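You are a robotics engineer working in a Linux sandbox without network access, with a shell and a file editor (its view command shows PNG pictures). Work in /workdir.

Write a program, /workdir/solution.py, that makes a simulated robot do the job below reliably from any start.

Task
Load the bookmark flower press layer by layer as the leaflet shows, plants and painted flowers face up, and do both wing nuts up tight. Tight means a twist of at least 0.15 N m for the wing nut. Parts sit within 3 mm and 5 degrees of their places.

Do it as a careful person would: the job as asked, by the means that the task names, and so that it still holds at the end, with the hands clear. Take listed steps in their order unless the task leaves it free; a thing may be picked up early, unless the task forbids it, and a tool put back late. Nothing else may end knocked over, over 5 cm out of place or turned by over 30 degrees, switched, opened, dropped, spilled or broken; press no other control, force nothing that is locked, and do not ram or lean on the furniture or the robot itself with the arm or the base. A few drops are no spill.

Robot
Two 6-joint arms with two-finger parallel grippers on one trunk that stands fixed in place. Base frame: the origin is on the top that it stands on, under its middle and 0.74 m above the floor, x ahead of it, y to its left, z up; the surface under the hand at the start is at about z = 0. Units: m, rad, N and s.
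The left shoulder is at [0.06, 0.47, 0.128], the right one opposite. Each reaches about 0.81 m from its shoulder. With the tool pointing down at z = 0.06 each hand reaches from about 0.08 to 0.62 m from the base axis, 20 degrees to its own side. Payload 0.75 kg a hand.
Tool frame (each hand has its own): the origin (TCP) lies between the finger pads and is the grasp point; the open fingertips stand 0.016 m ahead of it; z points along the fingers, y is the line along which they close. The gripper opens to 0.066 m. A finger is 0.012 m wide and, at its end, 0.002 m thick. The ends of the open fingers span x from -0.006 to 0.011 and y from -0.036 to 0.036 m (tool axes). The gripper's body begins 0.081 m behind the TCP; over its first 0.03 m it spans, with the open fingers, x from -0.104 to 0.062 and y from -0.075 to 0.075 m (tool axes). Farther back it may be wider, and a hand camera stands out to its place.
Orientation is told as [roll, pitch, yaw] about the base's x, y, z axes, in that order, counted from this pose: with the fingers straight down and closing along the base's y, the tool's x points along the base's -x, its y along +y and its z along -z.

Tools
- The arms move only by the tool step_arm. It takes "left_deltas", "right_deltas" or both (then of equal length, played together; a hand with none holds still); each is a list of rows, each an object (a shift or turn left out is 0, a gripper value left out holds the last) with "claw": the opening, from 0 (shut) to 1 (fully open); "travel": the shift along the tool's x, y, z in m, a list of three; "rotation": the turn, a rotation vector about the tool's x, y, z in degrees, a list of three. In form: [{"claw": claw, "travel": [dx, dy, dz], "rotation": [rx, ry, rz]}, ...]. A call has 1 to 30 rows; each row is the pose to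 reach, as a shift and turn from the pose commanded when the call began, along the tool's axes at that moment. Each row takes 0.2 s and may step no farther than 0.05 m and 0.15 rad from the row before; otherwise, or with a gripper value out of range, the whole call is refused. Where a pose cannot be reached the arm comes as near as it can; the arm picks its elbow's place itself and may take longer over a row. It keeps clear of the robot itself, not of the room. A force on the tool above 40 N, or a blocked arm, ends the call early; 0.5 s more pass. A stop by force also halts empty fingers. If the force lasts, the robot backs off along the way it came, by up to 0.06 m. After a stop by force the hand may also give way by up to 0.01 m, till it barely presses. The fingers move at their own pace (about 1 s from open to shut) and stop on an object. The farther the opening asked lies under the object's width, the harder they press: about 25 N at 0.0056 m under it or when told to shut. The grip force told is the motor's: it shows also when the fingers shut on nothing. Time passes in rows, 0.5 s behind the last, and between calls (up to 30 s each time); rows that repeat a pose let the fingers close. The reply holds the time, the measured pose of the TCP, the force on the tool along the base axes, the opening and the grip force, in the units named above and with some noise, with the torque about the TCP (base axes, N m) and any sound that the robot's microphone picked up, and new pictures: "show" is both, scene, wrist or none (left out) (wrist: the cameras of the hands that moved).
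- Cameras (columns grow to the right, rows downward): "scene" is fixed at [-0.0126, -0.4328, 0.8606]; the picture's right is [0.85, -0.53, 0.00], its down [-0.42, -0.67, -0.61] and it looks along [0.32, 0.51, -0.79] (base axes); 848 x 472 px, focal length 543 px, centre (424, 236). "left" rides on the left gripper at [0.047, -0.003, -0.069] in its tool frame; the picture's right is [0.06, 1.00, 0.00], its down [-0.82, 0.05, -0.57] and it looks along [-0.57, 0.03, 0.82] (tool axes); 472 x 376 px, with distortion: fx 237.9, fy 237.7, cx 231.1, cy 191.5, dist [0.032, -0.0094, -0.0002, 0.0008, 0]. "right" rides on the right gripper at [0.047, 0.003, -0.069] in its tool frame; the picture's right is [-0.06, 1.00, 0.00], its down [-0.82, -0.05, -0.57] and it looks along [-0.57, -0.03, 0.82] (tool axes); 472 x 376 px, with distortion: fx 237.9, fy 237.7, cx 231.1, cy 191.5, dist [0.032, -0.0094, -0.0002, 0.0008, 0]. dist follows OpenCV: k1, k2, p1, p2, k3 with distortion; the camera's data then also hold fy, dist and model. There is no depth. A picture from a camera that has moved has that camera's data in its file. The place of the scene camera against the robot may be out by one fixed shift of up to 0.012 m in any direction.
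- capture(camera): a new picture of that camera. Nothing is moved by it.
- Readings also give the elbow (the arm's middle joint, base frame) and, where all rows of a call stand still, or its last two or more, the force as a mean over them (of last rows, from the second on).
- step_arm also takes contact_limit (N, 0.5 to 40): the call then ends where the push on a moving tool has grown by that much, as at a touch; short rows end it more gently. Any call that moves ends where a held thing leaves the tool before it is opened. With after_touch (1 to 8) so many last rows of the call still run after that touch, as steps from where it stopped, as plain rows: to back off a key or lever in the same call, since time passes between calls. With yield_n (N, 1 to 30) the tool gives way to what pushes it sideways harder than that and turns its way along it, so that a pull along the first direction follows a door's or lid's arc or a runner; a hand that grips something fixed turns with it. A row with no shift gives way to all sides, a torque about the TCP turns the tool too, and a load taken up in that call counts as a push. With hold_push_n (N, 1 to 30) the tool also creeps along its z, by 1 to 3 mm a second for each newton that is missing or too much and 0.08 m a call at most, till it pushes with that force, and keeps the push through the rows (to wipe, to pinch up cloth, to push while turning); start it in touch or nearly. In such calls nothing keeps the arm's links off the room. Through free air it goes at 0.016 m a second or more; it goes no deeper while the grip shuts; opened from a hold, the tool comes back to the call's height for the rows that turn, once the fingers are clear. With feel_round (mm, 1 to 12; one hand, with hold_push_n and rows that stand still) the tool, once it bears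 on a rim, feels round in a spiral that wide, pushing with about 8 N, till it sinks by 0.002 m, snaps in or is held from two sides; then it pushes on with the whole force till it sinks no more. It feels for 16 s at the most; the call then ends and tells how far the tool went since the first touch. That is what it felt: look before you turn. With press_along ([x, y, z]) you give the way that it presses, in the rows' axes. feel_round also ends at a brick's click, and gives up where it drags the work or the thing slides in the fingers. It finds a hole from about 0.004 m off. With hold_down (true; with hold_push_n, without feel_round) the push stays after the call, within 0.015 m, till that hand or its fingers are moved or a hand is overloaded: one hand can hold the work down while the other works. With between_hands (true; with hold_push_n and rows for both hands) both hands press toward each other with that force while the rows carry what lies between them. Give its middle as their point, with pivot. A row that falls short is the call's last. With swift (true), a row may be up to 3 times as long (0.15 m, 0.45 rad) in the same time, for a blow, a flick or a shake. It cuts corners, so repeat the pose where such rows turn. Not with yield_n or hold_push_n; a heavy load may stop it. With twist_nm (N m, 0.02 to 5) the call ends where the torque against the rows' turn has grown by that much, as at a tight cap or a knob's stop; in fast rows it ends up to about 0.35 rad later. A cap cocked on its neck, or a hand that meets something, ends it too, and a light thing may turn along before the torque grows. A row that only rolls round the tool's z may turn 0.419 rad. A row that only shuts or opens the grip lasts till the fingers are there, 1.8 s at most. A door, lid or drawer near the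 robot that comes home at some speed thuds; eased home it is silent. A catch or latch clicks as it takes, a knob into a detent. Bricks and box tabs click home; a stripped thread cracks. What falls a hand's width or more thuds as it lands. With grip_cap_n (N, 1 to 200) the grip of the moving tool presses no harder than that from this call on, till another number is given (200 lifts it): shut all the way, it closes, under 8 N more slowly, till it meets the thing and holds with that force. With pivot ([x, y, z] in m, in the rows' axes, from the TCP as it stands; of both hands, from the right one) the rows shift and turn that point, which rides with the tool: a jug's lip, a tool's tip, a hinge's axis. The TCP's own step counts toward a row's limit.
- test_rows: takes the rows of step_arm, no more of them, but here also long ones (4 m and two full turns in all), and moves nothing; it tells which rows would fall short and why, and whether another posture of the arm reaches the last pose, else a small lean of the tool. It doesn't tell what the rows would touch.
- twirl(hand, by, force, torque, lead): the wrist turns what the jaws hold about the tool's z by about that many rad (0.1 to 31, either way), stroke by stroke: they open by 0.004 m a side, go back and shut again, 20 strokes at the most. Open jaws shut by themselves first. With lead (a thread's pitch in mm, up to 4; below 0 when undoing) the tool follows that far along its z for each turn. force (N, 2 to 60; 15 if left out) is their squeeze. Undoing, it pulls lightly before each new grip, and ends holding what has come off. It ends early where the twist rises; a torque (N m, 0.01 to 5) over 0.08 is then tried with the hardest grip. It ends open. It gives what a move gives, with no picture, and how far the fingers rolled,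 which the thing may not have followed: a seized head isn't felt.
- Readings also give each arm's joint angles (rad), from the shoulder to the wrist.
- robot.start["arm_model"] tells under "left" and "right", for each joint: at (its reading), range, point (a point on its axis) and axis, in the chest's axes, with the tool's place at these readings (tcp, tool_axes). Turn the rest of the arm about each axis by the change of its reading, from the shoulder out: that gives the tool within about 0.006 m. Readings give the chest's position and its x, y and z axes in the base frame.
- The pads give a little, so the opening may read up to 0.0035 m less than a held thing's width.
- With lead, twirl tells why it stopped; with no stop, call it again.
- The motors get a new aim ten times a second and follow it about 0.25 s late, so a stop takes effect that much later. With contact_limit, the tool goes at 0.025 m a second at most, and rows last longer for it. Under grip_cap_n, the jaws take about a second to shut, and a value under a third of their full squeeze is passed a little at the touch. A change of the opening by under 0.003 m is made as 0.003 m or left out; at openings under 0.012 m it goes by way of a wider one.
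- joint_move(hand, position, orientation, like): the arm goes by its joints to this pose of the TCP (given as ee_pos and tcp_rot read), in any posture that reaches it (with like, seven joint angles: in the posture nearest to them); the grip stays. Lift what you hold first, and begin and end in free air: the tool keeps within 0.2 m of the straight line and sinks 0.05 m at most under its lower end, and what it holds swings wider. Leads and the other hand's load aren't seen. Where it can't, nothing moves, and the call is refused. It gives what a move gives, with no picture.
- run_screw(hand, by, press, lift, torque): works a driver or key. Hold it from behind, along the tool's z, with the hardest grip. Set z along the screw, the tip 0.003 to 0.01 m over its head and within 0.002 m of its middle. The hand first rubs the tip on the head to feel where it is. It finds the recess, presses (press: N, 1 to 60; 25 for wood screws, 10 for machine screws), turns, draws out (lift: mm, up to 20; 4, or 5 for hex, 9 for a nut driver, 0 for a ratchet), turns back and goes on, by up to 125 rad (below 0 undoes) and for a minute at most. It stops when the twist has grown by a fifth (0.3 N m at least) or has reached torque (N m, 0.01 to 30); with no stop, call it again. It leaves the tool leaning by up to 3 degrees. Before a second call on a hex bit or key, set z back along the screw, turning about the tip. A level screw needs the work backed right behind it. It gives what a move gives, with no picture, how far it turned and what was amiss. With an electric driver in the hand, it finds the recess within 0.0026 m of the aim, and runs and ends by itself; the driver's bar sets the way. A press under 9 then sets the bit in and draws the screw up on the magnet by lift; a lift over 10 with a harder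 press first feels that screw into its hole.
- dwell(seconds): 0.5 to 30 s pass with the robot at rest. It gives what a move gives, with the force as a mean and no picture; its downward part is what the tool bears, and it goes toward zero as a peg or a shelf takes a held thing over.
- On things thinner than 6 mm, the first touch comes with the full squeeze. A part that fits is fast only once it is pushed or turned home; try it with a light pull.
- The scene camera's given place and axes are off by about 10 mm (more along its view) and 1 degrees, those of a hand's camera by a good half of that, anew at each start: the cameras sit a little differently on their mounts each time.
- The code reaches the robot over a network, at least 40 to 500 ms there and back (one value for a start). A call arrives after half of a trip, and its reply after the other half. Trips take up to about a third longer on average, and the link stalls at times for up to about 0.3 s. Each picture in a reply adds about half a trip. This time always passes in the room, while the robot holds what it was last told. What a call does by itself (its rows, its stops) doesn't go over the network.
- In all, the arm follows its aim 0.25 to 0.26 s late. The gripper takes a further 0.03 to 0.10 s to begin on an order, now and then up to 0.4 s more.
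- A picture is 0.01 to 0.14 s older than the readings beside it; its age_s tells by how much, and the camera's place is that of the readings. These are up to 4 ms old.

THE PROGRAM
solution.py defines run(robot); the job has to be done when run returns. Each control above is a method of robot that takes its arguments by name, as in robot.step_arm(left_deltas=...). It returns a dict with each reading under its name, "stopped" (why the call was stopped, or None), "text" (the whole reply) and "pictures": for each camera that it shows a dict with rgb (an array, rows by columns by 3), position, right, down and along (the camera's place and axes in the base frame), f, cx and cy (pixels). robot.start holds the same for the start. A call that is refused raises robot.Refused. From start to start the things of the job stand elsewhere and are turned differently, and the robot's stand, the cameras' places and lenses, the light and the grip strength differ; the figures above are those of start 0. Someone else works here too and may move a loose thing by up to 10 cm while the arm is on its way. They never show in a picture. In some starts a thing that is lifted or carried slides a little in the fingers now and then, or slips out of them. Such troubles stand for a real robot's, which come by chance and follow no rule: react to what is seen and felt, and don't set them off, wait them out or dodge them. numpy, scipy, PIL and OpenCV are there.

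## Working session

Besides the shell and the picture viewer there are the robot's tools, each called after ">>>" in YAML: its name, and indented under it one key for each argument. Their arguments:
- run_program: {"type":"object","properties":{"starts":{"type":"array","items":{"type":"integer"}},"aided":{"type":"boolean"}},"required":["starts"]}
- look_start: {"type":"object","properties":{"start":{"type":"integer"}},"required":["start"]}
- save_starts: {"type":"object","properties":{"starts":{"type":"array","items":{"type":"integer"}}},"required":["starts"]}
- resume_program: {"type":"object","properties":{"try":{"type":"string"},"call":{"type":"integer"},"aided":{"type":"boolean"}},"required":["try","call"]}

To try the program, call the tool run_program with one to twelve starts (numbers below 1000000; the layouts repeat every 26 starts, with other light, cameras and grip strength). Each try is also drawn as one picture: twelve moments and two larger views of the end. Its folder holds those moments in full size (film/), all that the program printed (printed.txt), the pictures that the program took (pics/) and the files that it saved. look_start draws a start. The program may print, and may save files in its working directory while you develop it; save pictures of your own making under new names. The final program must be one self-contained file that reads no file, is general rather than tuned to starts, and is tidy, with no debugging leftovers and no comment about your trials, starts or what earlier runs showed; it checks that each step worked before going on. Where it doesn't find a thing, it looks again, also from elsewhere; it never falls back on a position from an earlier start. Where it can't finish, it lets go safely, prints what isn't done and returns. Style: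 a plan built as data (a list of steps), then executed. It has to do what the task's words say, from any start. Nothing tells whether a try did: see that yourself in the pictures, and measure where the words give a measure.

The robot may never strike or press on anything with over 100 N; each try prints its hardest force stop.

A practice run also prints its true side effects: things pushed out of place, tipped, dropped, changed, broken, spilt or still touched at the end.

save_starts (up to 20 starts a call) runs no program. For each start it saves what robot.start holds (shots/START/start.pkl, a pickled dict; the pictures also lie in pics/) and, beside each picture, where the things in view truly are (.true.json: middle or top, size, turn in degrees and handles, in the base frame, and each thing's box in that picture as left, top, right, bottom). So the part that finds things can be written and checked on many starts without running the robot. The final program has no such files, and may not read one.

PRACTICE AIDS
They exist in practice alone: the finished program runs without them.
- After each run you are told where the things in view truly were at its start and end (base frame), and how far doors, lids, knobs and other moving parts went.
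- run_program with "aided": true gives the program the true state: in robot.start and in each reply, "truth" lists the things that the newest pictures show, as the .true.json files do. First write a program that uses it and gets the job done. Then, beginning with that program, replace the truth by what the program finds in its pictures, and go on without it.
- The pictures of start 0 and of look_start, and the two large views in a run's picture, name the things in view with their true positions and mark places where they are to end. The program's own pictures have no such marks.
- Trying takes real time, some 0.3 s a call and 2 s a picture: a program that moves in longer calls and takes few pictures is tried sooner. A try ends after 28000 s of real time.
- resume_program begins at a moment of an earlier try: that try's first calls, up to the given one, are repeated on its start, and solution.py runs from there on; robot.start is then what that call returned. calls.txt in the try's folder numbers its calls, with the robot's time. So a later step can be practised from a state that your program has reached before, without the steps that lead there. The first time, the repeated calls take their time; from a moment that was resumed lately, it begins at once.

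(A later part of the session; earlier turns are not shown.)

```bash
cd /workdir && cat src/n_nuts.py src/o_screw.py
```

```text
# ---------------------------------------------------------------- standing the wing nuts up

class NutHandler(Loader):
    """Fetches a wing nut; one that lies on its side is first stood up, so that it can be taken from above."""

    WIDTH, OPENING = 0.0327, 0.045
    LEANS = np.radians([-38, -30, -15, 0, 15, 30, 38, 46])
    HEADINGS = np.radians(np.arange(0, 360, 30))
    SPOTS = [(x, side * y) for side in (-1, 1) for x, y in
             ((-0.11, 0.08), (-0.11, 0.125), (-0.135, 0.1), (-0.08, 0.135), (0.07, 0.11), (0.08, 0.05))]

    def measure_nut(self, end):
        """Looks closely and from two sides at the nut that lies handiest for this end, and gives it."""
        for attempt in range(8):
            part = max(self.known('wing nut'), key=lambda nut: end * nut.pose[1, 3] + (nut.pose[2, 2] > 0.9))
            self.parts.remove(part)
            choices = []
            for arm, heading in itertools.product(self.arms, self.HEADINGS):
                over = flat_frame(*part.middle, heading)
                looks = [over @ tool_at((0.015, 0, 0.05), 0.0, lean) for lean in (-0.3, 0.25)]
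                cost = sum(self.strain(arm, look, self.OPENING) for look in looks) + 0.3 * (arm not in self.busy)
                choices.append((cost + 0.1 * abs(wrap(heading + arm.side + attempt)), arm, looks))
            cost, arm, looks = min(choices, key=lambda choice: choice[0])
            if cost == np.inf:
                raise Trouble('a wing nut lies where no hand can get over it')
            self.use(arm)
            views = [arm.over_to(look, claw=self.OPENING) for look in looks]
            sightings = [new for view in views for new in self.note(view, 'wing nut')
                         if np.linalg.norm((new.middle - part.middle)[:2]) < 0.025]
            pose, share = fit_nut(views, [guess for s in sightings for guess in [s.pose] + s.guesses[:4]])
            self.parts = [other for other in self.parts if other not in sightings]
            if share > 0.6 and all(is_brass(view, pose) for view in views):
                trace('nut', pose[:3, 3] * 1e3, 'axis', pose[:3, 2], 'wings', pose[:3, 0], '%.2f' % share)
                nut = sightings[-1]
                nut.pose, nut.views = pose, views
                self.parts.append(nut)
                return nut
        raise Trouble('the wing nut is not to be made out')

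    def tip_grasp(self, arm, pose, flip, lean):
        """The grasp across the ends of both wings, with the fingers clear of the floor."""
        slope = np.arcsin(flip * pose[2, 0])
        askew = np.clip(slope, -0.25, 0.25) * (abs(pose[2, 2]) < 0.9)
        over = flat_frame(*apply(pose, [0, 0, NUT.GRIP_HEIGHT]), yaw_of(pose) - flip * np.pi / 2)
        over = over @ frame(turn([slope - askew, 0, 0])) @ frame(None, (0, 0, -self.WIDTH / 2 * abs(np.sin(askew))))
        if pose[2, 2] > 0.9 and lean == 0:
            deep, shallow = np.array([0, 0, TIP - 0.007]), np.array([0, 0, TIP - 0.004])
        else:
            deep, shallow = np.array([0.003, 0, TIP - 0.006]), np.array([0.003 + 0.005 * np.sign(lean), 0, TIP])
        fingers = np.vstack([finger_points(gap, [0, 0.004]) for gap in (self.WIDTH, self.OPENING)])
        for point in np.linspace(deep, shallow, 13):
            tool = over @ tool_at((0, 0, 0), 0.0, lean) @ frame(None, -point)
            room = self.headroom(apply(tool, fingers))
            if room > 0.0004:
                break
        cost = 150 * max(0.0, point[2] - TIP + 0.002) if room > -0.0005 and abs(slope) < 0.5 else np.inf
        return Grasp(arm, tool, pose, self.WIDTH, self.OPENING, cost)

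    def pinch(self, arm, pose, heading, aside):
        """A grasp from straight above that takes a nut anyhow, as deep down by its hub as the floor allows."""
        hub = apply(pose, [0, 0, 0.004])
        tool = tool_at(hub, heading) @ frame(None, (aside - 0.003, 0, -TIP))
        across = apply(inverse(tool) @ pose, NUT.points)[:, 1]
        width = np.ptp(across)
        tool = tool @ frame(None, (0, across.min() + width / 2, 0))
        fingers = np.vstack([finger_points(gap, [0, 0.004]) for gap in np.linspace(0.01, width + 0.012, 5)])
        lift = 0.0008 - self.headroom(apply(tool, fingers))
        cost = 300 * max(0.0, lift + 0.004) + 60 * abs(aside) + 0.5 * abs(tool[:3, 1] @ pose[:3, 0])
        return Grasp(arm, shifted(tool, [0, 0, lift]), pose, None, width + 0.012, cost)

    @staticmethod
    def snags(grasp):
        """Whether a closing fingertip may run against the mat's edge."""
        wide, shut = (apply(grasp.tool, finger_points(gap, [0])) for gap in (grasp.opening + 0.002, grasp.width or 0.01))
        return bool((~on_mat(wide) & on_mat(shut) & (shut[:, 2] < MAT_TOP + 0.002)).any())

    def possible(self, nut, grasps):
        """Those of the grasps of a nut that can be made, the easiest first."""
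        views = [view.copy() for view in nut.views]
        for view in views:
            NUT.hide(view, nut.pose, 2)
        kept = []
        for grasp in sorted(grasps, key=lambda grasp: grasp.cost)[:60]:
            arm, fingers = grasp.arm, apply(grasp.tool, finger_points(grasp.opening + 0.002, [0, 0.004, 0.008]))
            if grasp.cost < np.inf and arm.slack(shifted(grasp.tool, [0, 0, 0.09])) > 0.05:
                grasp.cost += self.strain(arm, grasp.tool, grasp.opening, nut) + 0.1 * (arm not in self.busy)
                grasp.cost += 6 * sum(cluttered(view, fingers) for view in views) * (not self.over_press(nut.middle, 0.0))
                grasp.cost += self.misgivings(grasp.tool) + 2 * self.snags(grasp)
                kept += [grasp] * int(grasp.cost < np.inf)
        return sorted(kept, key=lambda grasp: grasp.cost)

    @staticmethod
    def standing_lean(held):
        """The lean of the tool at which the nut in its fingers is upright."""
        return float(np.arctan2(-held[0, 2], -held[2, 2]))

    def set_down_pose(self, held, spot, tool):
        """The tool, moved till the held nut, or else the fingers, are just over a spot of the mat."""
        lowest = apply(tool, np.vstack([apply(held, NUT.points), finger_points(self.WIDTH + 0.003, [0])]))[:, 2].min()
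        middle = apply(tool @ held, NUT.MIDDLE)
        return shifted(tool, [spot[0] - middle[0], spot[1] - middle[1], MAT_TOP + 0.0003 - lowest])

    def set_downs(self, grasp, nut, end, tilt):
        """The places where a nut can be put down at this tilt (None: anyhow) and be taken on from, the easiest first."""
        arm = grasp.arm
        wanted = 0.0 if tilt is None else wrap(self.standing_lean(grasp.held) + tilt)
        lean = float(np.clip(wanted, self.LEANS[0], self.LEANS[-1]))
        if abs(wanted - lean) > 0.4:
            return []
        others, places = self.blocks(arm, nut), []
        leaning = tool_at((0, 0, 0), 0.0, lean)
        if tilt:
            wings = (leaning @ grasp.held)[:3, 0]
            slope = np.arcsin(wings[2] * np.sign(wings[1]))
            leaning = frame(turn([np.copysign(NUT.RESTING_SLOPE, slope) - slope, 0, 0])) @ leaning
        for spot, heading in itertools.product(self.spots, self.HEADINGS):
            if min(block.distance(np.array([[*spot, 0.015]])) for block in others) < 0.03:
                continue
            tool = self.set_down_pose(grasp.held, spot, flat_frame(0, 0, 0, heading) @ leaning)
            cost = 4 * abs(wanted - lean) + self.strain(arm, tool, self.OPENING, nut)
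            if cost == np.inf:
                continue
            if not tilt:
                onward = [(self.own_arm(end), tool_at((*spot, 0.028), heading + yaw)) for yaw in (0, np.pi)]
            else:
                lying = tool @ frame(turn([0, lean - wanted, 0])) @ grasp.held
                lying[:3, 3] += [*spot, MAT_TOP + 0.007] - apply(lying, NUT.MIDDLE)
                onward = [(arm, way.tool) for flip in (1, -1) for steep in self.LEANS[[0, -1]]
                          for way in [self.tip_grasp(arm, lying, flip, steep)]
                          if abs(self.standing_lean(way.held)) < 1.0]
            cost += min((self.strain(hand, pose, self.OPENING, nut) for hand, pose in onward), default=np.inf)
            if cost < np.inf:
                places.append((cost + 0.1 * abs(wrap(yaw_of(tool) - yaw_of(grasp.tool))), spot, tool))
        return sorted(places, key=lambda place: place[0])

    def plan_shift(self, nut, grasps, end):
        """The grasp and the tilt for putting a nut down: upright, else on its side in a handier way, else anyhow."""
        options = []
        for grasp, tilt in itertools.product(grasps, (0, np.pi / 2, -np.pi / 2)):
            wanted = wrap(self.standing_lean(grasp.held) + tilt)
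            beyond = abs(wanted - np.clip(wanted, self.LEANS[0], self.LEANS[-1]))
            if beyond < 0.4:
                options.append((grasp.cost + 2 * beyond + 0.2 * abs(wanted) + 0.8 * (tilt != 0), grasp, tilt))
        ways = itertools.product(self.arms, np.radians(np.arange(0, 360, 15)), (0, -0.003, 0.003))
        pinches = self.possible(nut, [self.pinch(arm, nut.pose, heading, aside) for arm, heading, aside in ways])
        options += [(grasp.cost + 1.5, grasp, None) for grasp in pinches]
        for cost, grasp, tilt in sorted(options, key=lambda option: option[0])[:12]:
            if self.set_downs(grasp, nut, end, tilt):
                trace('plan', '%.2f' % cost, tilt, 'pinch %.2f' % pinches[0].cost if pinches else None)
                return grasp, tilt
        raise Trouble('a wing nut lies where no hand can take it')

    def take_nut(self, nut, grasp, force):
        """Picks the nut up; tells whether it was still where it had been measured."""
        arm = grasp.arm
        self.use(arm)
        self.parts.remove(nut)
        view = arm.over_to(shifted(grasp.tool, [0, 0, 0.03]), claw=grasp.opening)
        if fit_outline([view], NUT, nut.pose, 0.3 * NUT_SPREAD, (4, 3, 2, 2))[1] < 0.5:
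            self.note(view, 'wing nut')
            return False
        pose, _, _ = fit_outline([view], NUT, nut.pose, np.array([0.002] * 2 + [0.0005] + [0.02] * 3), (4, 3, 2, 2))
        trace('take nut', arm.hand, 'lean %.0f' % np.degrees(np.arcsin(grasp.tool[2, 0])), 'moved', difference(pose, nut.pose) * 1e3, 'grip', apply(grasp.held, [0, 0, NUT.GRIP_HEIGHT]) * 1e3, grasp.cost)
        grasp.tool = pose @ inverse(grasp.held)
        self.close_on(grasp, force)
        self.carried = grasp
        self.see_held(grasp, NUT, arm.go_and_look(shifted(arm.pose, [0, 0, 0.025]), pace=0.008))
        return True

    def put_nut_down(self, grasp, end, tilt):
        arm = grasp.arm
        for _ in range(5):
            places = self.set_downs(grasp, None, end, tilt) or self.set_downs(grasp, None, end, None)
            if not places:
                break
            cost, spot, tool = places[0]
            trace('set down', spot, 'axis', (tool @ grasp.held)[:3, 2], 'wings', (tool @ grasp.held)[:3, 0], tilt, cost)
            view = arm.over_to(shifted(tool, [0, 0, 0.03]))
            self.see_held(grasp, NUT, view)
            NUT.hide(view, view.tool @ grasp.held, 3 if grasp.width else 30)
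            around = np.vstack([radius * circle(24)[0] for radius in (0.008, 0.016, 0.024)]) + [*spot, MAT_TOP]
            if cluttered(view, around) > 0.08:
                self.spots.remove(spot)
                continue
            tool = self.set_down_pose(grasp.held, spot, tool)
            tool[2, 3] += 0.0 if grasp.width else 0.002
            arm.go(shifted(tool, [0, 0, 0.001]), pace=0.005)
            arm.settle(tool, [apply(grasp.held, NUT.MIDDLE)], (0.003, 0.0005, 0.05), tries=6)
            self.carried = None
            arm.grip(self.WIDTH + 0.006)
            arm.grip(self.OPENING)
            self.note(arm.go_and_look(shifted(arm.pose, [0, 0, 0.04]), pace=0.008), 'wing nut')
            return
        raise Trouble('there is no free spot for the wing nut')

    def fetch_nut(self, end):
        """Ends with a nut held upright, from above, by the arm on that side."""
        self.spots = list(self.SPOTS)
        for _ in range(10):
            nut = self.measure_nut(end)
            if nut.pose[2, 2] > 0.995 and min(np.linalg.norm((nut.middle - self.bolt(e))[:2]) for e in (-1, 1)) < 0.003:
                raise Trouble('the wing nut stands on a bolt already')
            ways = itertools.product(self.arms, (1, -1), self.LEANS)
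            grasps = self.possible(nut, [self.tip_grasp(arm, nut.pose, flip, lean) for arm, flip, lean in ways])
            ready = [grasp for grasp in grasps if grasp.arm.side == end and grasp.tool[2, 2] < -0.98 and grasp.cost < 1.0]
            if ready and nut.pose[2, 2] > 0.98:
                if self.take_nut(nut, ready[0], 25):
                    return ready[0]
                continue
            grasp, tilt = self.plan_shift(nut, grasps, end)
            if self.take_nut(nut, grasp, 10):
                self.missed.append(grasp.tool)
                self.put_nut_down(grasp, end, tilt)
        raise Trouble('the wing nut does not come to stand upright')


# ---------------------------------------------------------------- doing the wing nuts up

class Screwed:
    """A wing nut on its bolt: the arm that turns it, its pose, and the angle it has been turned by."""

    PITCH = 0.001
    FREE_HEIGHT = BOLT_TOP - 0.0018

    def __init__(self, arm, pose):
        self.arm, self.pose = arm, flat_frame(*pose[:3, 3], yaw_of(pose))
        self.turned = max(0.0, 2 * np.pi * (self.FREE_HEIGHT - pose[2, 3]) / self.PITCH)

    def turn(self, angle):
        self.turned += angle
        self.pose = self.pose @ flat_frame(0, 0, -self.PITCH * angle / (2 * np.pi), -angle)


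class Fastener(NutHandler):
    """Starts a wing nut on its bolt, then runs it down and tightens it while the other hand holds the press.

    The nut is run down by the ends of its wings. That grip twists out before the nut is tight, so for the
    last part the fingers stand between the wings and push their faces.
    """

    PUSH_GAP, CLEAR_GAP, FINGER_MIDDLE, PUSH_ANGLE = 0.018, 0.043, 0.002, 0.75
    TOOL_OVER_NUT = 0.0208
    ROLL, FAST, SLOW = 2.6, 0.41, 0.14
    SQUARE = 0.05
    SNUG, TIGHT = 0.12, 0.36

    def over_bolt(self, arm, end, roll):
        """The tool straight down over a bolt, with its last joint at this angle."""
        place = (*self.bolt(end)[:2], 0.09)
        joints = arm.joints_for(tool_at(place, 0.0))
        if joints is None:
            raise Trouble(f'the {arm.hand} hand cannot reach its bolt')
        joints[5] = arm.clockwise * roll
        return tool_at(place, yaw_of(arm.pose_at(joints)) + np.pi)

    def set_on_bolt(self, grasp, end):
        """Lowers a held nut onto the bolt's tip; tells whether it sits there, and square."""
        arm = grasp.arm

        def tool(bottom):
            yaw = yaw_of(self.over_bolt(arm, end, -self.ROLL) @ grasp.held)
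            return flat_frame(*self.bolt(end)[:2], bottom, yaw) @ inverse(grasp.held)

        if angle_between(grasp.held[:3, 2], [0, 0, -1]) > 0.09:
            raise Trouble('the wing nut has tipped in the fingers')
        view = arm.over_to(tool(BOLT_TOP + 0.035))
        self.see_held(grasp, NUT, view)
        NUT.hide(view, view.tool @ grasp.held)
        if not self.see_press(view):
            raise Trouble('the press is not where it was')
        self.see_held(grasp, NUT, arm.go_and_look(tool(BOLT_TOP + 0.007), pace=0.008))
        for _ in range(3):
            mouths = apply(grasp.held, NUT.mouths())
            arm.settle(tool(BOLT_TOP), mouths, (0.0005, 0.0015, 0.018), above=0.004)
            if self.see_held(grasp, NUT, arm.look()) < 0.0006:
                break
        arm.dip(mouths, Screwed.FREE_HEIGHT)
        self.see_held(grasp, NUT, arm.look())
        pose = arm.pose @ grasp.held
        error = pose[:3, 3] - self.bolt(end)
        trace('dipped', error * 1e3, pose[:2, 2] * 1e3, arm.force)
        return error[2] < -0.0007 and np.linalg.norm(error[:2]) < 0.002 and np.linalg.norm(pose[:2, 2]) < self.SQUARE

    def start_nut(self, grasp, end):
        """Sets a held nut on its bolt, gives it most of a turn and lets go."""
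        arm = grasp.arm
        self.use(arm)
        for _ in range(5):
            if self.set_on_bolt(grasp, end):
                self.carried, self.brought, before = None, grasp, arm.roll
                self.see_held(grasp, NUT, arm.look(arm.roll_to(self.ROLL, 0.25, show=True)))
                nut = self.nuts[end] = Screwed(arm, arm.pose @ grasp.held)
                nut.turned = arm.roll - before
                trace('started', (nut.pose[:3, 3] - self.bolt(end)) * 1e3, (arm.pose @ grasp.held)[:2, 2] * 1e3, arm.force, arm.twist)
                arm.grip(self.CLEAR_GAP)
                return nut
            arm.rise(arm.pose[2, 3] + 0.012, pace=0.004)
        raise Trouble('the wing nut does not go onto its bolt')

    def steady_press(self, end):
        """The hand on the other side takes the top board by its end, leaning out of the turning hand's sweep."""
        arm = self.own_arm(-end)
        top = shifted(self.press, [0, 0, self.stack_top - BASE_TOP]) @ flat_frame(0, 0, 0, (end < 0) * np.pi)
        tool = top @ tool_at((-0.075, 0, -0.009), 0.0, 0.8) @ frame(None, (-0.003, 0, 0.004 - TIP))
        self.busy.add(arm)
        before = self.press
        if not self.see_press(arm.over_to(shifted(tool, [0, 0, 0.035]), claw=FULL_GAP)):
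            raise Trouble('the press is not where it was')
        moved = self.press @ inverse(before)
        self.close_on(Grasp(arm, moved @ tool, moved @ top, 2 * BOARD.half[1], FULL_GAP), 25)
        arm.bear_down(0.015)

    @staticmethod
    def see_nut_on_bolt(views, guess):
        """The pose of a nut that stands on a bolt near the guess; None where there is none."""
        spread = np.array([0.002, 0.002, 0.0015, 0.004, 0.004, 0.15])
        fits = [fit_outline(views, NUT, guess, spread, (6, 4, 3, 2, 2))[:2]]
        turned = [guess @ flat_frame(0, 0, 0, yaw) for yaw in np.arange(0, np.pi, 0.1)]
        for view in views[::-1]:
            if max(fit[1] for fit in fits) < 0.7:
                fits.append(fit_outline(views, NUT, NUT.slide(view, turned, 25), 2 * spread, (6, 4, 3, 2, 2))[:2])
        pose, share = max(fits, key=lambda fit: fit[1])
        trace('on bolt', pose[:3, 3] * 1e3, 'off', (pose - guess)[:3, 3] * 1e3, '%.0f' % np.degrees(wrap(yaw_of(pose) - yaw_of(guess), np.pi)), ['%.2f' % fit[1] for fit in fits])
        return flat_frame(*pose[:3, 3], yaw_of(pose)) if share > 0.75 or share > 0.45 and is_brass(views[-1], pose) else None

    def come_round(self, nut, across, lowest, offset=0.0):
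        """Opens the hand and winds it round to the first angle above lowest at which it meets the wings.

        across is the angle from the wings to the tool's x, and offset where along that x the nut is to be.
        """
        arm = nut.arm
        first = arm.look()
        for _ in range(3):
            roll = lowest + (arm.roll + yaw_of(arm.pose) - yaw_of(nut.pose) - across - lowest) % np.pi
            view = arm.look(arm.roll_to(roll, self.FAST, claw=self.CLEAR_GAP, show=True))
            pose = self.see_nut_on_bolt([first, view], nut.pose)
            if pose is None:
                first = arm.look(arm.roll_to(roll - 2 * np.sign(roll), self.FAST, show=True))
                continue
            nut.pose = pose
            askew = wrap(yaw_of(pose) + across - yaw_of(arm.pose), np.pi)
            if abs(askew) < 0.15:
                tool = tool_at(pose[:3, 3] + [0, 0, self.TOOL_OVER_NUT], yaw_of(arm.pose) + np.pi + askew)
                aim = arm.aim
                arm.settle(tool @ frame(None, (-offset, 0, 0)), [(0, 0, 0.009)], (0.0013, 0.002, 0.05), tries=8)
                if arm.aim is not aim:
                    arm.bear_down(0.0)
                return
        raise Trouble('the wing nut does not stand on its bolt')

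    def stroke(self, nut, angle, pace, **options):
        """Shuts the fingers on the ends of the wings and turns them; tells whether the nut went along freely."""
        arm, before = nut.arm, nut.arm.roll
        try:
            arm.roll_to(before + angle, pace, hold=1, claw=0.0, **options)
            free = abs(arm.gap - self.WIDTH) < 0.004
        except Trouble:
            free = False
        nut.turn(arm.roll - before)
        trace('stroke', '%.2f of %.2f' % (arm.roll - before, angle), 'turned %.1f' % nut.turned, free, 'twist %.2f' % arm.twist, 'gap %.1f' % (arm.gap * 1e3), arm.force)
        if not free:
            arm.grip(self.CLEAR_GAP)
        return free

    def run_down(self, nut):
        """Turns a nut till it bears; tells whether it is then down on its washer, rather than jammed higher up."""
        seat, stopped_at = self.stack_top + WASHER.height, -np.inf
        for _ in range(30):
            self.come_round(nut, np.pi / 2, -self.ROLL)
            wary = nut.turned < max(10, stopped_at + 1) or nut.pose[2, 3] < seat + 0.001
            if not self.stroke(nut, self.ROLL - nut.arm.roll, self.SLOW if wary else self.FAST, twist_nm=self.SNUG):
                if nut.pose[2, 3] < seat + 0.0015:
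                    return True
                if nut.turned < stopped_at + 1:
                    return False
                stopped_at = nut.turned
        raise Trouble('the wing nut does not run down')

    def back_off(self, nut, end):
        """Unscrews a jammed nut and lifts it off its bolt; gives the grasp on it."""
        arm, grasp = nut.arm, self.brought
        for _ in range(20):
            self.come_round(nut, np.pi / 2, self.ROLL + 0.2 - np.pi)
            angle = arm.roll + self.ROLL
            if -0.5 < nut.turned - angle < 1.5:
                angle = nut.turned - 1.5
            if self.stroke(nut, -angle, 0.25) and nut.turned < 0:
                grasp.held = inverse(arm.pose) @ nut.pose
                self.carried = grasp
                del self.nuts[end]
                arm.rise(arm.pose[2, 3] + 0.012, pace=0.003)
                self.own_arm(-end).grip(FULL_GAP)
                self.see_held(grasp, NUT, arm.look())
                return grasp
        raise Trouble('the jammed wing nut does not come off')

    def wrench(self, arm):
        """Turns on in small steps till the twist is reached; gives the twist that the nut has borne twice."""
        twists = [0.0, 0.0]
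        while min(twists[-2:]) < self.TIGHT and len(twists) < 20 and arm.roll < self.ROLL + 0.3:
            arm.swivel(0.03 if twists[-1] < self.TIGHT else 0.002, self.FINGER_MIDDLE, 0.015)
            twists.append(arm.twist)
            trace('wrench', 'roll %.3f' % arm.roll, 'lag', (arm.aim - arm.joints) * 1e3, 'twist %.2f' % arm.twist, 'gap %.1f' % (arm.gap * 1e3), arm.force)
        return min(twists[-2:])

    def tighten(self, nut):
        """Pushes the faces of the wings round till the nut is tight; gives the twist."""
        arm = nut.arm
        for _ in range(8):
            self.come_round(nut, 0.0, -self.ROLL, self.FINGER_MIDDLE)
            arm.grip(self.PUSH_GAP)
            before = arm.roll
            try:
                arm.swivel(self.ROLL - before, self.FINGER_MIDDLE, 0.06, twist_nm=self.SNUG)
                bears = arm.twist > self.SNUG + 0.05
            except Trouble:
                bears = True
            twist = self.wrench(arm) if bears else 0.0
            nut.turn(max(0.0, arm.roll - before - self.PUSH_ANGLE))
            trace('pushed', '%.2f' % (arm.roll - before), twist)
            arm.grip(self.CLEAR_GAP)
            if twist >= self.TIGHT:
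                return twist
        raise Trouble('the wing nut does not come tight')

    def return_to_nut(self, end):
        """Looks whether a nut stands on this bolt, and if so brings the open hand down round it."""
        arm, known = self.own_arm(end), self.nuts.pop(end, None)
        self.use(arm)
        for rolls in ((-1.5, 1.5), (-2.5, 0.5))[:2 if known else 1]:
            views = [arm.over_to(shifted(self.over_bolt(arm, end, rolls[0]), [0, 0, 0.02]), claw=self.CLEAR_GAP),
                     arm.look(arm.roll_to(rolls[1], self.FAST, show=True))]
            guess = known.pose if known else flat_frame(*self.bolt(end)[:2], Screwed.FREE_HEIGHT, 0.0)
            pose = self.see_nut_on_bolt(views, guess)
            if pose is not None:
                nut = self.nuts[end] = known or Screwed(arm, pose)
                nut.pose = pose
                arm.go(frame(arm.pose[:3, :3], pose[:3, 3] + [0, 0, self.TOOL_OVER_NUT]), pace=0.006)
                arm.bear_down(0.0)
                return nut
        return None

    def let_go(self):
        """Opens both hands where they are and lifts them clear."""
        for arm in self.arms:
            arm.sag = arm.SAG.copy()
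            arm.grip(FULL_GAP)
        for arm in self.arms:
            arm.rise(TRAVEL_HEIGHT + 0.01, pace=0.015)

    def fasten(self, kind, end):
        """Does the wing nut at this end up tight, fetching it first if it is not on its bolt yet."""
        if self.retrying:
            self.take_stock(kind, end)
        nut = self.return_to_nut(end) if self.retrying else None
        nut = nut or self.start_nut(self.fetch_nut(end), end)
        for _ in range(4):
            self.steady_press(end)
            if self.run_down(nut):
                twist = self.tighten(nut)
                self.let_go()
                self.see_press(nut.arm.look())
                print(f'The {nut.arm.hand} wing nut is tight with {twist:.2f} N m.')
                return
            nut = self.start_nut(self.back_off(nut, end), end)
        raise Trouble('the wing nut jams on its bolt')
```

```bash
cd /workdir && cat src/c_grid.py src/d_edges.py src/e_nut.py
```

```text
# ---------------------------------------------------------------- the mat's grid as a ruler

MAT_TOP = 0.008
MAT_HALF = np.array([0.16, 0.39])
GRID = 0.0497
GRID_LINES = (1e-3 * np.array([-148.36, -98.83, -49.32, 0.22, 49.15, 98.74, 147.4]),
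              1e-3 * np.array([-348.0, -299.03, -249.02, -198.92, -149.14, -99.19, -49.65, 0.35,
                               49.58, 99.13, 149.1, 198.87, 248.96, 298.27, 348.29]))


def nearest_line(axis, value):
    level = np.empty_like(value)
    for k, lines in enumerate(GRID_LINES):
        level[axis == k] = lines[np.abs(value[axis == k, None] - lines).argmin(1)]
    return level


class Grid:
    """The grid lines seen in one picture; they give the camera's pose over the mat."""

    def __init__(self, view):
        self.view = view
        self.focal = float(view.focal[0])
        points, across = line_points(view)
        shown = view.clear(points)
        points, across = points[shown], across[shown]
        self.rays = view.rays(points)
        self.planes = unit(np.cross(self.rays, view.rays(points + across[:, ::-1] * [1, -1])))

    def spots(self, pose, chosen=slice(None)):
        rays = self.rays[chosen] @ pose[:3, :3].T
        return pose[:2, 3] + rays[:, :2] * (MAT_TOP - pose[2, 3]) / np.minimum(rays[:, 2:], -1e-3)

    def families(self, pose):
        """For each point the axis across its line, and how far the line is from running square to it."""
        skew = (self.planes @ pose[:3, :3].T)[:, [1, 0]]
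        axis = np.abs(skew).argmin(1)
        return axis, skew[np.arange(len(axis)), axis]

    def errors(self, pose, chosen, axis, level):
        """Distances in pixels from the points to their lines."""
        planes = np.zeros((len(axis), 3))
        planes[np.arange(len(axis)), axis] = pose[2, 3] - MAT_TOP
        planes[:, 2] = level - pose[axis, 3]
        planes = planes @ pose[:3, :3]
        return self.focal * (planes * self.rays[chosen]).sum(1) / np.linalg.norm(planes[:, :2], axis=1)

    def match(self, pose, reach):
        axis, skew = self.families(pose)
        spots = self.spots(pose)
        value = spots[np.arange(len(axis)), axis]
        level = nearest_line(axis, value)
        error = self.errors(pose, slice(None), axis, level)
        near = np.linalg.norm(spots - pose[:2, 3], axis=1) < 3.2 * pose[2, 3]
        chosen = near & (np.abs(skew) < 0.1) & (np.abs(error) < reach) & (np.abs(value - level) < 0.012)
        return chosen, axis[chosen], level[chosen]

    def rough(self, guess):
        """Turns the guess till the lines run square, then slides it till they fall on the grid."""
        def lean(pose, change):
            return nudged(pose, np.r_[0, 0, 0, change])

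        pose, _ = robust_fit(lambda p: self.families(p)[1] / 0.05, guess, lean, POSE_STEPS[3:],
                             [2, 2, 1, 1, 0.5, 0.5, 0.3], lambda p: difference(p, guess)[3:] / 0.05)
        axis, skew = self.families(pose)
        height = pose[2, 3] - MAT_TOP
        reach = (self.spots(pose) - pose[:2, 3]) / height
        good = (np.abs(skew) < 0.04) & (np.linalg.norm(reach, axis=1) < 2.0)
        heights = height + np.linspace(-0.025, 0.025, 101)
        waves = np.array([np.exp(2j * np.pi / GRID * np.outer(heights, reach[good & (axis == k), k])).sum(1)
                          for k in (0, 1)])
        best = (np.abs(waves).sum(0) * (1 - 30 * (heights - height) ** 2)).argmax()
        place = -np.angle(waves[:, best]) * GRID / (2 * np.pi)
        place = guess[:2, 3] + wrap(place - guess[:2, 3], GRID)
        return frame(pose[:3, :3], (*place, MAT_TOP + heights[best]))

    def refine(self, pose, guess, spread):
        """The pose that fits best, its covariance and the number of points that bear it out."""
        cover = np.diag(spread ** 2)
        for reach in (8.0, 4.0, 2.0, 1.0):
            chosen, axis, level = self.match(pose, reach)
            pose, cover = robust_fit(lambda p: self.errors(p, chosen, axis, level) / 2.0, pose, nudged, POSE_STEPS,
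                                     [reach / 6] * 2, lambda p: difference(p, guess) / spread)
        return pose, cover, int(self.match(pose, 0.7)[0].sum())

    def locate(self, guess, spread):
        if len(self.rays) < 60:
            return guess, np.diag(spread ** 2), 0
        fits = [self.refine(first, guess, spread) for first in (guess, self.rough(guess))]
        return max(fits, key=lambda fit: fit[2] * np.exp(-0.003 * np.sum((difference(fit[0], guess) / spread) ** 2)))

    def first_fix(self, told):
        """The camera's pose over the mat from a rough pose over the table; the mat's rim tells which lines show."""
        if len(self.rays) < 200:
            return None
        level = (self.planes @ told[:3, :3].T)
        heading = np.angle(np.exp(4j * np.arctan2(level[:, 1], level[:, 0])).sum()) / 4
        square = flat_frame(0, 0, 0, -heading) @ told
        pose = self.rough(shifted(square, np.r_[-np.median(self.spots(square), 0), 0]))
        view = self.view
        pixels = np.stack(np.meshgrid(np.arange(4, view.width, 5), np.arange(4, view.height, 5)), -1).reshape(-1, 2)
        pixels = pixels[view.clear(pixels)]
        view.pose = pose
        spots = view.on_level(pixels, MAT_TOP)[:, :2]
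        colours = sample(view.rgb, pixels)
        near = np.linalg.norm(spots - pose[:2, 3], axis=1) < 0.6
        mat, table = spots[near & is_mat(colours)], spots[near & is_table(colours)]
        shifts = GRID * np.array(list(itertools.product(range(-5, 6), range(-9, 10))))
        scores = np.array([(np.abs(mat + shift) < MAT_HALF).all(1).sum()
                           - (np.abs(table + shift) < MAT_HALF).all(1).sum() for shift in shifts])
        best, second = np.argsort(-scores)[:2]
        if scores[best] - scores[second] < 20:
            return None
        pose = shifted(pose, np.r_[shifts[best], 0])
        pose, _, count = self.refine(pose, pose, np.array([0.01] * 3 + [0.03] * 3))
        return pose if count > 200 else None


# ---------------------------------------------------------------- fitting outlines

def normals_in(view, pose, points, along, outward):
    """Pixels of outline points (pose: the thing in the camera's frame) and the outward normals there."""
    pixels = view.pixels(apply(pose, points))
    tangent = unit(view.pixels(apply(pose, points + 1e-4 * along)) - pixels)
    normals = tangent[:, ::-1] * [1, -1]
    side = ((view.pixels(apply(pose, points + 1e-4 * outward)) - pixels) * normals).sum(1)
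    return pixels, normals * np.where(side < 0, -1, 1)[:, None]


def find_edges(image, pixels, normals, reach, inner=None, outer=None):
    """The sharpest edge along each normal, and its steepness.

    In a grey image only rises count. inner(colours) and outer(colours) weigh an edge by what lies next to it.
    """
    offsets = np.arange(-reach - 3.0, reach + 3.01, 0.5)
    profile = sample(image, pixels[:, None] + offsets[None, :, None] * normals[:, None])
    rise = 2 * ndimage.gaussian_filter1d(profile, 1.2, axis=1, order=1)
    if image.ndim == 3:
        rise = np.linalg.norm(rise, axis=2) / np.sqrt(3)
    peaks = (rise[:, 5:-5] >= rise[:, 4:-6]) & (rise[:, 5:-5] >= rise[:, 6:-4])
    worth = peaks * rise[:, 5:-5] * (1 - 0.5 * (offsets[5:-5] / (reach + 1)) ** 2)
    if inner is not None:
        worth = worth * inner(profile[:, :-10])
    if outer is not None:
        worth = worth * outer(profile[:, 10:])
    rows, best = np.arange(len(worth)), worth.argmax(1) + 5
    before, peak, after = rise[rows, best - 1], rise[rows, best], rise[rows, best + 1]
    between = np.clip((after - before) / np.maximum(2 * (2 * peak - before - after), 1e-6), -0.5, 0.5)
    return pixels + (offsets[best] + 0.5 * between)[:, None] * normals, worth.max(1)


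def finger_outline(gap, side):
    """The corners of one finger's outline as its camera sees it, in the tool's frame."""
    corners = np.array([[0.01395, 0.01558, -0.014], [0.0083, 0.001, 0.016], [0.0083, 0.0, 0.016],
                        [-0.0019, 0.0, 0.016], [-0.01593, 0.00393, -0.024]])
    corners[:, 1] = (corners[:, 1] + gap / 2) * side
    return corners


def finger_edges(gap, side):
    corners = finger_outline(gap, side)
    points, along, outward = [], [], []
    for start, count, out in ((0, 14, (1, 0, 0)), (2, 10, (0, -side, 0)), (3, 16, (0, -side, 0))):
        run = corners[start + 1] - corners[start]
        points.append(corners[start] + np.outer(np.linspace(0.15, 0.85, count), run))
        along.append(np.tile(unit(run), (count, 1)))
        outward.append(np.tile(out, (count, 1)))
    return [np.vstack(part).astype(float) for part in (points, along, outward)]


def hide_fingers(view, mount, gap):
    for side in (-1, 1):
        corners = finger_outline(gap, side)
        top = corners[1] + np.outer(np.linspace(2.4, 0, 8), corners[0] - corners[1])
        bottom = corners[3] + np.outer(np.linspace(0, 2.4, 8), corners[4] - corners[3])
        pixels = view.pixels(apply(inverse(mount), np.vstack([top, corners[2], bottom])))
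        view.hide(np.vstack([pixels, [view.centre + [side * 900, 900]]]))


def fit_mount(shots, told):
    """The camera's true frame in the tool's, from (view, finger gap) pairs; its covariance; the share that fits."""
    spread = np.array([0.008, 0.008, 0.012, 0.012, 0.012, 0.012])
    models = [(view, finger_edges(gap, side)) for view, gap in shots for side in (-1, 1)]

    def fitted(mount, found, width):
        def errors(pose):
            return np.concatenate([((view.pixels(apply(inverse(pose), model[0])) - spots) * normals).sum(1)[good]
                                   for (view, model), (spots, normals, good) in zip(models, found)])
        mount, cover = robust_fit(errors, mount, nudged, POSE_STEPS, width, lambda p: difference(p, told) / spread)
        return mount, cover, errors(mount)

    found = []
    shifts = np.stack(np.meshgrid(np.arange(-70, 71, 2), np.arange(-70, 71, 2)), -1).reshape(-1, 1, 2)
    for view, model in models:
        pixels, normals = normals_in(view, inverse(told), *model)
        light = np.clip(cv2.GaussianBlur(view.rgb.max(2), (0, 0), 1.0), 45, 85)
        score = (sample(light, pixels + shifts + 3 * normals) - sample(light, pixels + shifts - 3 * normals)).sum(1)
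        found.append((pixels + shifts[score.argmax()], normals, np.ones(len(pixels), bool)))
    mount, cover, error = fitted(told, found, [50, 20, 8, 4])
    for reach in (6, 4, 2, 2):
        found = []
        for view, model in models:
            pixels, normals = normals_in(view, inverse(mount), *model)
            light = view.rgb.max(2)
            spots, rise = find_edges(np.minimum(light, 95) if reach > 2 else light, pixels, normals, reach)
            found.append((spots, normals, (rise > 6) & view.inside(spots)))
        mount, cover, error = fitted(mount, found, [reach / 4] * 2)
    return mount, cover, float((np.abs(error) < 0.8).sum()) / (40 * len(models))


def fit_outline(views, shape, guess, spread, reaches=(10, 6, 3, 2, 1.5), axes=None):
    """The pose of a shape, the share of its visible outline that fits, and the covariance.

    spread says how far the guess may be out, along and about the given axes (the mat's, if left out).
    """
    basis = np.kron(np.eye(2), np.eye(3) if axes is None else axes[:3, :3])
    pose, cover, error, shown = guess, np.diag(np.square(spread)), np.zeros(0), 0
    for reach in reaches:
        found = [shape.find(view, pose, reach) for view in views]
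        weights = np.concatenate([part[3] for part in found])
        shown = len(weights)
        if np.count_nonzero(weights) < 10:
            return pose, 0.0, cover

        def errors(state):
            return weights * np.concatenate([((view.project(apply(state, points)) - spots) * normals).sum(1)
                                             for view, (points, spots, normals, _) in zip(views, found)])
        pose, cover = robust_fit(errors, pose, nudged, POSE_STEPS, [reach / 3, reach / 4],
                                 lambda p: difference(p, guess) @ basis / spread)
        error = errors(pose)[weights > 0] / np.sqrt(weights[weights > 0])
    return pose, float((np.abs(error) < 0.8).sum()) / max(shown, 30), cover


def circle(count):
    """Unit vectors round the z axis, and the directions along the circle at them."""
    angle = np.linspace(0, 2 * np.pi, count, endpoint=False)
    ring = np.stack([np.cos(angle), np.sin(angle), 0 * angle], 1)
    return ring, np.cross([0, 0, 1.0], ring)


NO_EDGES = (np.zeros((0, 3)), np.zeros((0, 2)), np.zeros((0, 2)), np.zeros(0))


class Flat:
    """A flat part with holes. Its frame: the middle of the top face, x along it, z up."""

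    half, height, holes = np.zeros(2), 0.0, np.zeros((1, 3))

    def corners(self):
        return np.array([[x * self.half[0], y * self.half[1], z] for z in (0, -self.height)
                         for x, y in ((-1, -1), (1, -1), (1, 1), (-1, 1))])

    @property
    def box(self):
        return np.r_[-self.half, -self.height], np.r_[self.half, 0.0]

    def mouths(self):
        """Where the bolts go in."""
        return self.holes - [0, 0, self.height]

    def rim(self, eye, points, along, outward):
        """Edge points with their weights; a wall that shows too narrow to be told apart counts by its middle."""
        sight = eye - points
        depth = np.linalg.norm(np.cross(sight, along), axis=1) * np.linalg.norm(sight, axis=1)
        wall = self.height * (sight * outward).sum(1) / depth
        narrow = (wall > 0) & (wall < 0.008)
        return points - np.outer(narrow, [0, 0, self.height / 2]), along, outward, np.where(wall < 0.001, 1.0, 0.4)

    def hide(self, view, pose, margin=3):
        corners = self.corners()
        points = apply(pose, (corners[:, None, None] + (corners[:, None] - corners[:, None, None])
                              * np.linspace(0, 1, 7)[:, None]).reshape(-1, 3))
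        points = points[apply(inverse(view.pose), points)[:, 2] > 0.015]
        if len(points) > 2:
            view.hide(cv2.convexHull(view.project(points).astype(np.float32))[:, 0], margin)

    def find(self, view, pose, reach):
        """The outline points that show, where their edges are found, the normals, and weights (0: no edge)."""
        seen = inverse(view.pose) @ pose
        face = view.pixels(apply(seen, self.face()))
        points, along, outward, weight = self.edges(inverse(seen)[:3, 3])
        pixels, normals = normals_in(view, seen, points, along, outward)
        shown = view.clear(pixels + 2 * normals) & view.clear(pixels - 2 * normals)
        shown &= apply(seen, points)[:, 2] > 0.02
        if view.clear(face).sum() < 12 or shown.sum() < 12:
            return NO_EDGES
        colour = np.median(sample(view.rgb, face[view.clear(face)]), 0)

        def like_top(colours):
            tint = np.linalg.norm(unit(colours + 10) - unit(colour + 10), axis=-1)
            shade = np.minimum(colours.sum(-1) / (colour.sum() + 1), 0.85) / 0.85
            return np.exp(-(tint / 0.12) ** 2) * shade ** 3

        spots, rise = find_edges(view.rgb, pixels[shown], normals[shown], reach, like_top)
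        return points[shown], spots, normals[shown], weight[shown] * np.clip(rise / 12, 0, 1) * (rise > 3)


class Slab(Flat):
    """A board or a sheet."""

    def __init__(self, length, width, height, drilled=True):
        self.half = np.array([length, width]) / 2
        self.height = height
        self.holes = np.array([[-HOLE_SPAN / 2, 0, 0], [HOLE_SPAN / 2, 0, 0]])
        self.drilled = drilled

    def face(self):
        x, y = np.meshgrid(np.linspace(-0.92, 0.92, 60), np.linspace(-0.85, 0.85, 15))
        return np.stack([x.ravel() * self.half[0], y.ravel() * self.half[1], 0 * x.ravel()], 1)

    def edges(self, eye):
        """Outline points seen from eye: places, directions along and outward, and how sharply each is defined."""
        parts = []
        for axis, count in ((0, 16), (1, 44)):
            for sign in (-1, 1):
                along, outward = np.eye(3)[1 - axis], sign * np.eye(3)[axis]
                points = np.outer(np.linspace(-1, 1, count) * (self.half[1 - axis] - 0.004), along)
                points += outward * self.half[axis]
                parts.append(self.rim(eye, points, np.tile(along, (count, 1)), np.tile(outward, (count, 1))))
        ring, along = circle(20)
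        for hole in self.holes if self.drilled else ():
            parts.append((hole + HOLE_RADIUS * ring, along, -ring, np.ones(20)))
        return [np.concatenate(part) for part in zip(*parts)]


class Washer(Flat):
    half, height, bore = np.array([0.01, 0.01]), 0.002, 0.0035

    def __init__(self, drilled=True):
        self.drilled = drilled

    def face(self):
        return np.vstack([radius * circle(24)[0] for radius in (0.0055, 0.008)])

    def edges(self, eye):
        ring, along = circle(48)
        parts = [self.rim(eye, self.half[0] * ring, along, ring)]
        if self.drilled:
            parts.append((self.bore * ring[::2], along[::2], -ring[::2], np.ones(24)))
        return [np.concatenate(part) for part in zip(*parts)]


HOLE_SPAN = 0.166
HOLE_RADIUS = 0.0038
STRIP = Slab(0.19, 0.054, 0.004)
BOARD = Slab(0.2, 0.058, 0.012)
BASE = Slab(0.2, 0.058, 0.014, drilled=False)
WASHER = Washer()
THREADED_BOARD = Slab(0.2, 0.058, 0.012, drilled=False)
THREADED_WASHER = Washer(drilled=False)
BASE_TOP = MAT_TOP + BASE.height
BOLT_TOP = 0.068


def greyness(rgb):
    return np.exp(-((rgb.max(-1) - rgb.min(-1)) / (rgb.max(-1) + 10) / 0.2) ** 2)


class Bolts:
    """The bright upper parts of both bolts, in the frame of the base; a bolt with a washer is told by the washer."""

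    RADIUS, TIP_RADIUS, CHAMFER, BRIGHT_FROM = 0.003, 0.0021, 0.0009, 0.044

    def __init__(self, stack_top, washers=()):
        self.washers = {end: [end * HOLE_SPAN / 2, 0, stack_top + WASHER.height - BASE_TOP] for end in washers}
        self.heights = np.arange(BOLT_TOP - 0.0015, max(stack_top + 0.002, self.BRIGHT_FROM), -0.0012) - BASE_TOP
        self.tips = BASE.holes + [0, 0, BOLT_TOP - BASE_TOP]

    def shafts(self):
        return BASE.holes[:, None] + np.outer(self.heights, [0, 0, 1.0])

    def find(self, view, pose, reach):
        seen = inverse(view.pose) @ pose
        eye, parts = inverse(seen)[:3, 3], [NO_EDGES]
        ring, along = circle(24)
        for place in self.washers.values():
            points, spots, normals, weights = THREADED_WASHER.find(view, pose @ frame(None, place), reach)
            parts.append((points + place, spots, normals, 0.5 * weights))
        for end, tip, shaft in zip((-1, 1), self.tips, self.shafts()):
            depth = apply(seen, tip)[2]
            if depth < 0.03 or end in self.washers:
                continue
            radius = view.focal[0] * self.RADIUS / depth
            side = unit(np.cross([0, 0, 1.0], eye - tip))
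            outward = np.repeat([side, -side], len(shaft), 0)
            lines = [(np.vstack([shaft, shaft]) + self.RADIUS * outward, np.tile([0, 0, 1.0], (len(outward), 1)),
                      outward, view.rgb, greyness, min(reach, radius))]
            if radius > 3.5:
                away = ring @ (tip - eye) / (eye - tip)[2]
                far = away > 0.3 * away.max()
                crest = np.where(away[:, None] > 1, self.TIP_RADIUS * ring, self.RADIUS * ring - [0, 0, self.CHAMFER])
                lines.append((tip + crest[far], along[far], ring[far], view.rgb, greyness, min(reach, 0.5 * radius)))
                lines.append((tip + self.TIP_RADIUS * ring[~far], along[~far], ring[~far], -view.rgb.min(2), None,
                              min(reach, 0.3 * radius)))
            for points, run, out, image, inner, span in lines:
                pixels, normals = normals_in(view, seen, points, run, out)
                shown = view.clear(pixels + 2 * normals) & view.clear(pixels - 2 * normals)
                if shown.any():
                    spots, rise = find_edges(image, pixels[shown], normals[shown], np.ceil(2 * span) / 2, inner)
                    parts.append((points[shown], spots, normals[shown], np.clip(rise / 12, 0, 1) * (rise > 3)))
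        return [np.concatenate(part) for part in zip(*parts)]


def brassiness(rgb):
    return (rgb[..., 0] - rgb[..., 2]) / (rgb[..., 0] + rgb[..., 2] + 20.0)


def like_nut(rgb):
    """From 0 to 1: how like brass a colour is, be it in the light or dark and greenish where it mirrors the room."""
    red, green = rgb[..., 0] - rgb[..., 2], rgb[..., 1] - rgb[..., 2]
    deep = np.clip(10 * green / (rgb[..., 1] + rgb[..., 2] + 12) - 0.9, 0, 1)
    return deep * np.clip((green - 0.58 * red) / (0.1 * np.abs(red) + 1), 0.15, 1)


class WingNut:
    """A hub with two wings. Its frame: the middle of the hub's underside, x along the wings, z up the bore."""

    HUB = np.array([(6.4, 0.0), (6.75, 0.4), (6.75, 7.2), (6.4, 7.6)]) / 1000
    WING = np.array([(5.4, 2.0), (10.95, 2.95), (16.35, 8.9), (16.3, 14.7), (13.1, 16.55), (8.8, 13.75), (5.4, 7.85)]) / 1000
    THICKNESS = 0.003
    MIDDLE = np.array([0.0, 0.0, 0.008])
    GRIP_HEIGHT = 0.0118
    RESTING_SLOPE = 0.3
    half, height, holes = np.array([0.00675, 0.01635]), 0.0166, np.zeros((1, 3))

    def __init__(self):
        wing = np.array([(x, side * self.THICKNESS / 2, z) for x, z in self.WING for side in (-1, 1)])
        self.pieces = [np.vstack([circle(20)[0] * radius + [0, 0, z] for radius, z in self.HUB]), wing, wing * [-1, 1, 1]]
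        self.points = np.vstack(self.pieces)
        self.box = self.points.min(0), self.points.max(0)
        self.turns = Rotation.random(3000, random_state=0).as_matrix()
        self.widths = np.array([((self.points - self.MIDDLE) @ way.T @ circle(24)[0].T).max(0) for way in self.turns])

    def mouths(self):
        return self.holes

    def guesses(self, view, blob, z, count):
        """Poses at this height in which the nut would be as wide in all directions as a blob of pixels."""
        middle = view.on_level(blob.mean(0), z)
        sight = middle - view.pose[:3, 3]
        across = unit(np.cross(view.pose[:3, 1], sight))
        axes = np.c_[across, np.cross(unit(sight), across), unit(sight)]
        rays = view.rays(blob) @ view.pose[:3, :3].T @ axes
        ring = circle(24)[0]
        errors = (rays / rays[:, 2:] @ ring.T).max(0) * np.linalg.norm(sight) - self.widths
        shifts = errors @ ring / 12
        errors -= shifts @ ring.T + 0.7 * errors.mean(1, keepdims=True)
        misses, poses = errors.std(1), []
        while len(poses) < count and misses.min() < 0.0015:
            best = misses.argmin()
            poses.append(frame(axes @ self.turns[best], middle + axes @ shifts[best]) @ frame(None, -self.MIDDLE))
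            alike = (self.turns * self.turns[best]).sum(1)
            misses[(np.abs(alike[:, 0]) > 0.9) & (alike[:, 2] > 0.9)] = np.inf
        return poses

    def outlines(self, view, pose):
        """For each convex piece the corners of its outline: as points of the nut, and as pixels."""
        seen = inverse(view.pose) @ pose
        for piece in self.pieces:
            pixels = view.pixels(apply(seen, piece))
            order = cv2.convexHull(pixels.astype(np.float32), returnPoints=False)[:, 0]
            yield piece[order], pixels[order]

    def hide(self, view, pose, margin=3):
        for _, pixels in self.outlines(view, pose):
            view.hide(pixels, margin)

    def mask(self, view, pose):
        inside = np.zeros_like(view.hidden)
        for _, pixels in self.outlines(view, pose):
            cv2.fillPoly(inside, [np.round(np.clip(pixels, -3000, 3000)).astype(np.int32)], 1)
        return inside

    def slide(self, view, poses, reach):
        """The pose, slid level by up to reach pixels, in which the nut best covers what looks like brass."""
        brass = np.float32(like_nut(cv2.GaussianBlur(view.rgb, (0, 0), 1.0)) * (view.hidden == 0))
        brass = np.pad(brass, reach)
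        best = (-np.inf, poses[0])
        for pose in poses:
            inside = self.mask(view, pose)
            around = cv2.dilate(inside, np.ones((11, 11), np.uint8))
            if inside.sum() > 20:
                x, y, width, height = cv2.boundingRect(around)
                pattern = np.float32(inside / inside.sum() - (around - inside) / (around - inside).sum())
                scores = cv2.matchTemplate(brass[y:y + height + 2 * reach, x:x + width + 2 * reach],
                                           pattern[y:y + height, x:x + width], cv2.TM_CCORR)
                shift = np.array(np.unravel_index(scores.argmax(), scores.shape))[::-1] - reach
                middle = apply(pose, self.MIDDLE)
                if scores.max() > best[0]:
                    best = scores.max(), shifted(pose, view.on_level(view.project(middle) + shift, middle[2]) - middle)
        return best[1]

    def find(self, view, pose, reach):
        if apply(inverse(view.pose) @ pose, self.points)[:, 2].min() < 0.02:
            return NO_EDGES
        pieces = []
        for corners, pixels in self.outlines(view, pose):
            runs = np.roll(pixels, -1, 0) - pixels
            marks = np.r_[0, np.cumsum(np.linalg.norm(runs, axis=1))]
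            steps = np.linspace(0, marks[-1], 40, endpoint=False) + marks[-1] / 80
            points = np.stack([np.interp(steps, marks, np.r_[column, column[0]]) for column in corners.T], 1)
            normals = unit(runs[:, ::-1] * [1, -1])
            pieces.append((points, normals[np.searchsorted(marks, steps) - 1], normals, (normals * pixels).sum(1)))
        points, normals = (np.vstack([piece[k] for piece in pieces]) for k in (0, 1))
        pixels = view.project(apply(pose, points))
        shown = view.clear(pixels + 2 * normals) & view.clear(pixels - 2 * normals)
        for _, _, sides, levels in pieces:
            shown &= ((pixels + 1.5 * normals) @ sides.T - levels).max(1) > 0.7
        if shown.sum() < 12:
            return NO_EDGES
        spots, rise = find_edges(view.rgb, pixels[shown], normals[shown], reach,
                                 lambda colours: 0.05 + like_nut(colours), lambda colours: 1.1 - like_nut(colours))
        return points[shown], spots, normals[shown], np.clip(rise / 8, 0, 1) * (rise > 2)


NUT = WingNut()
```

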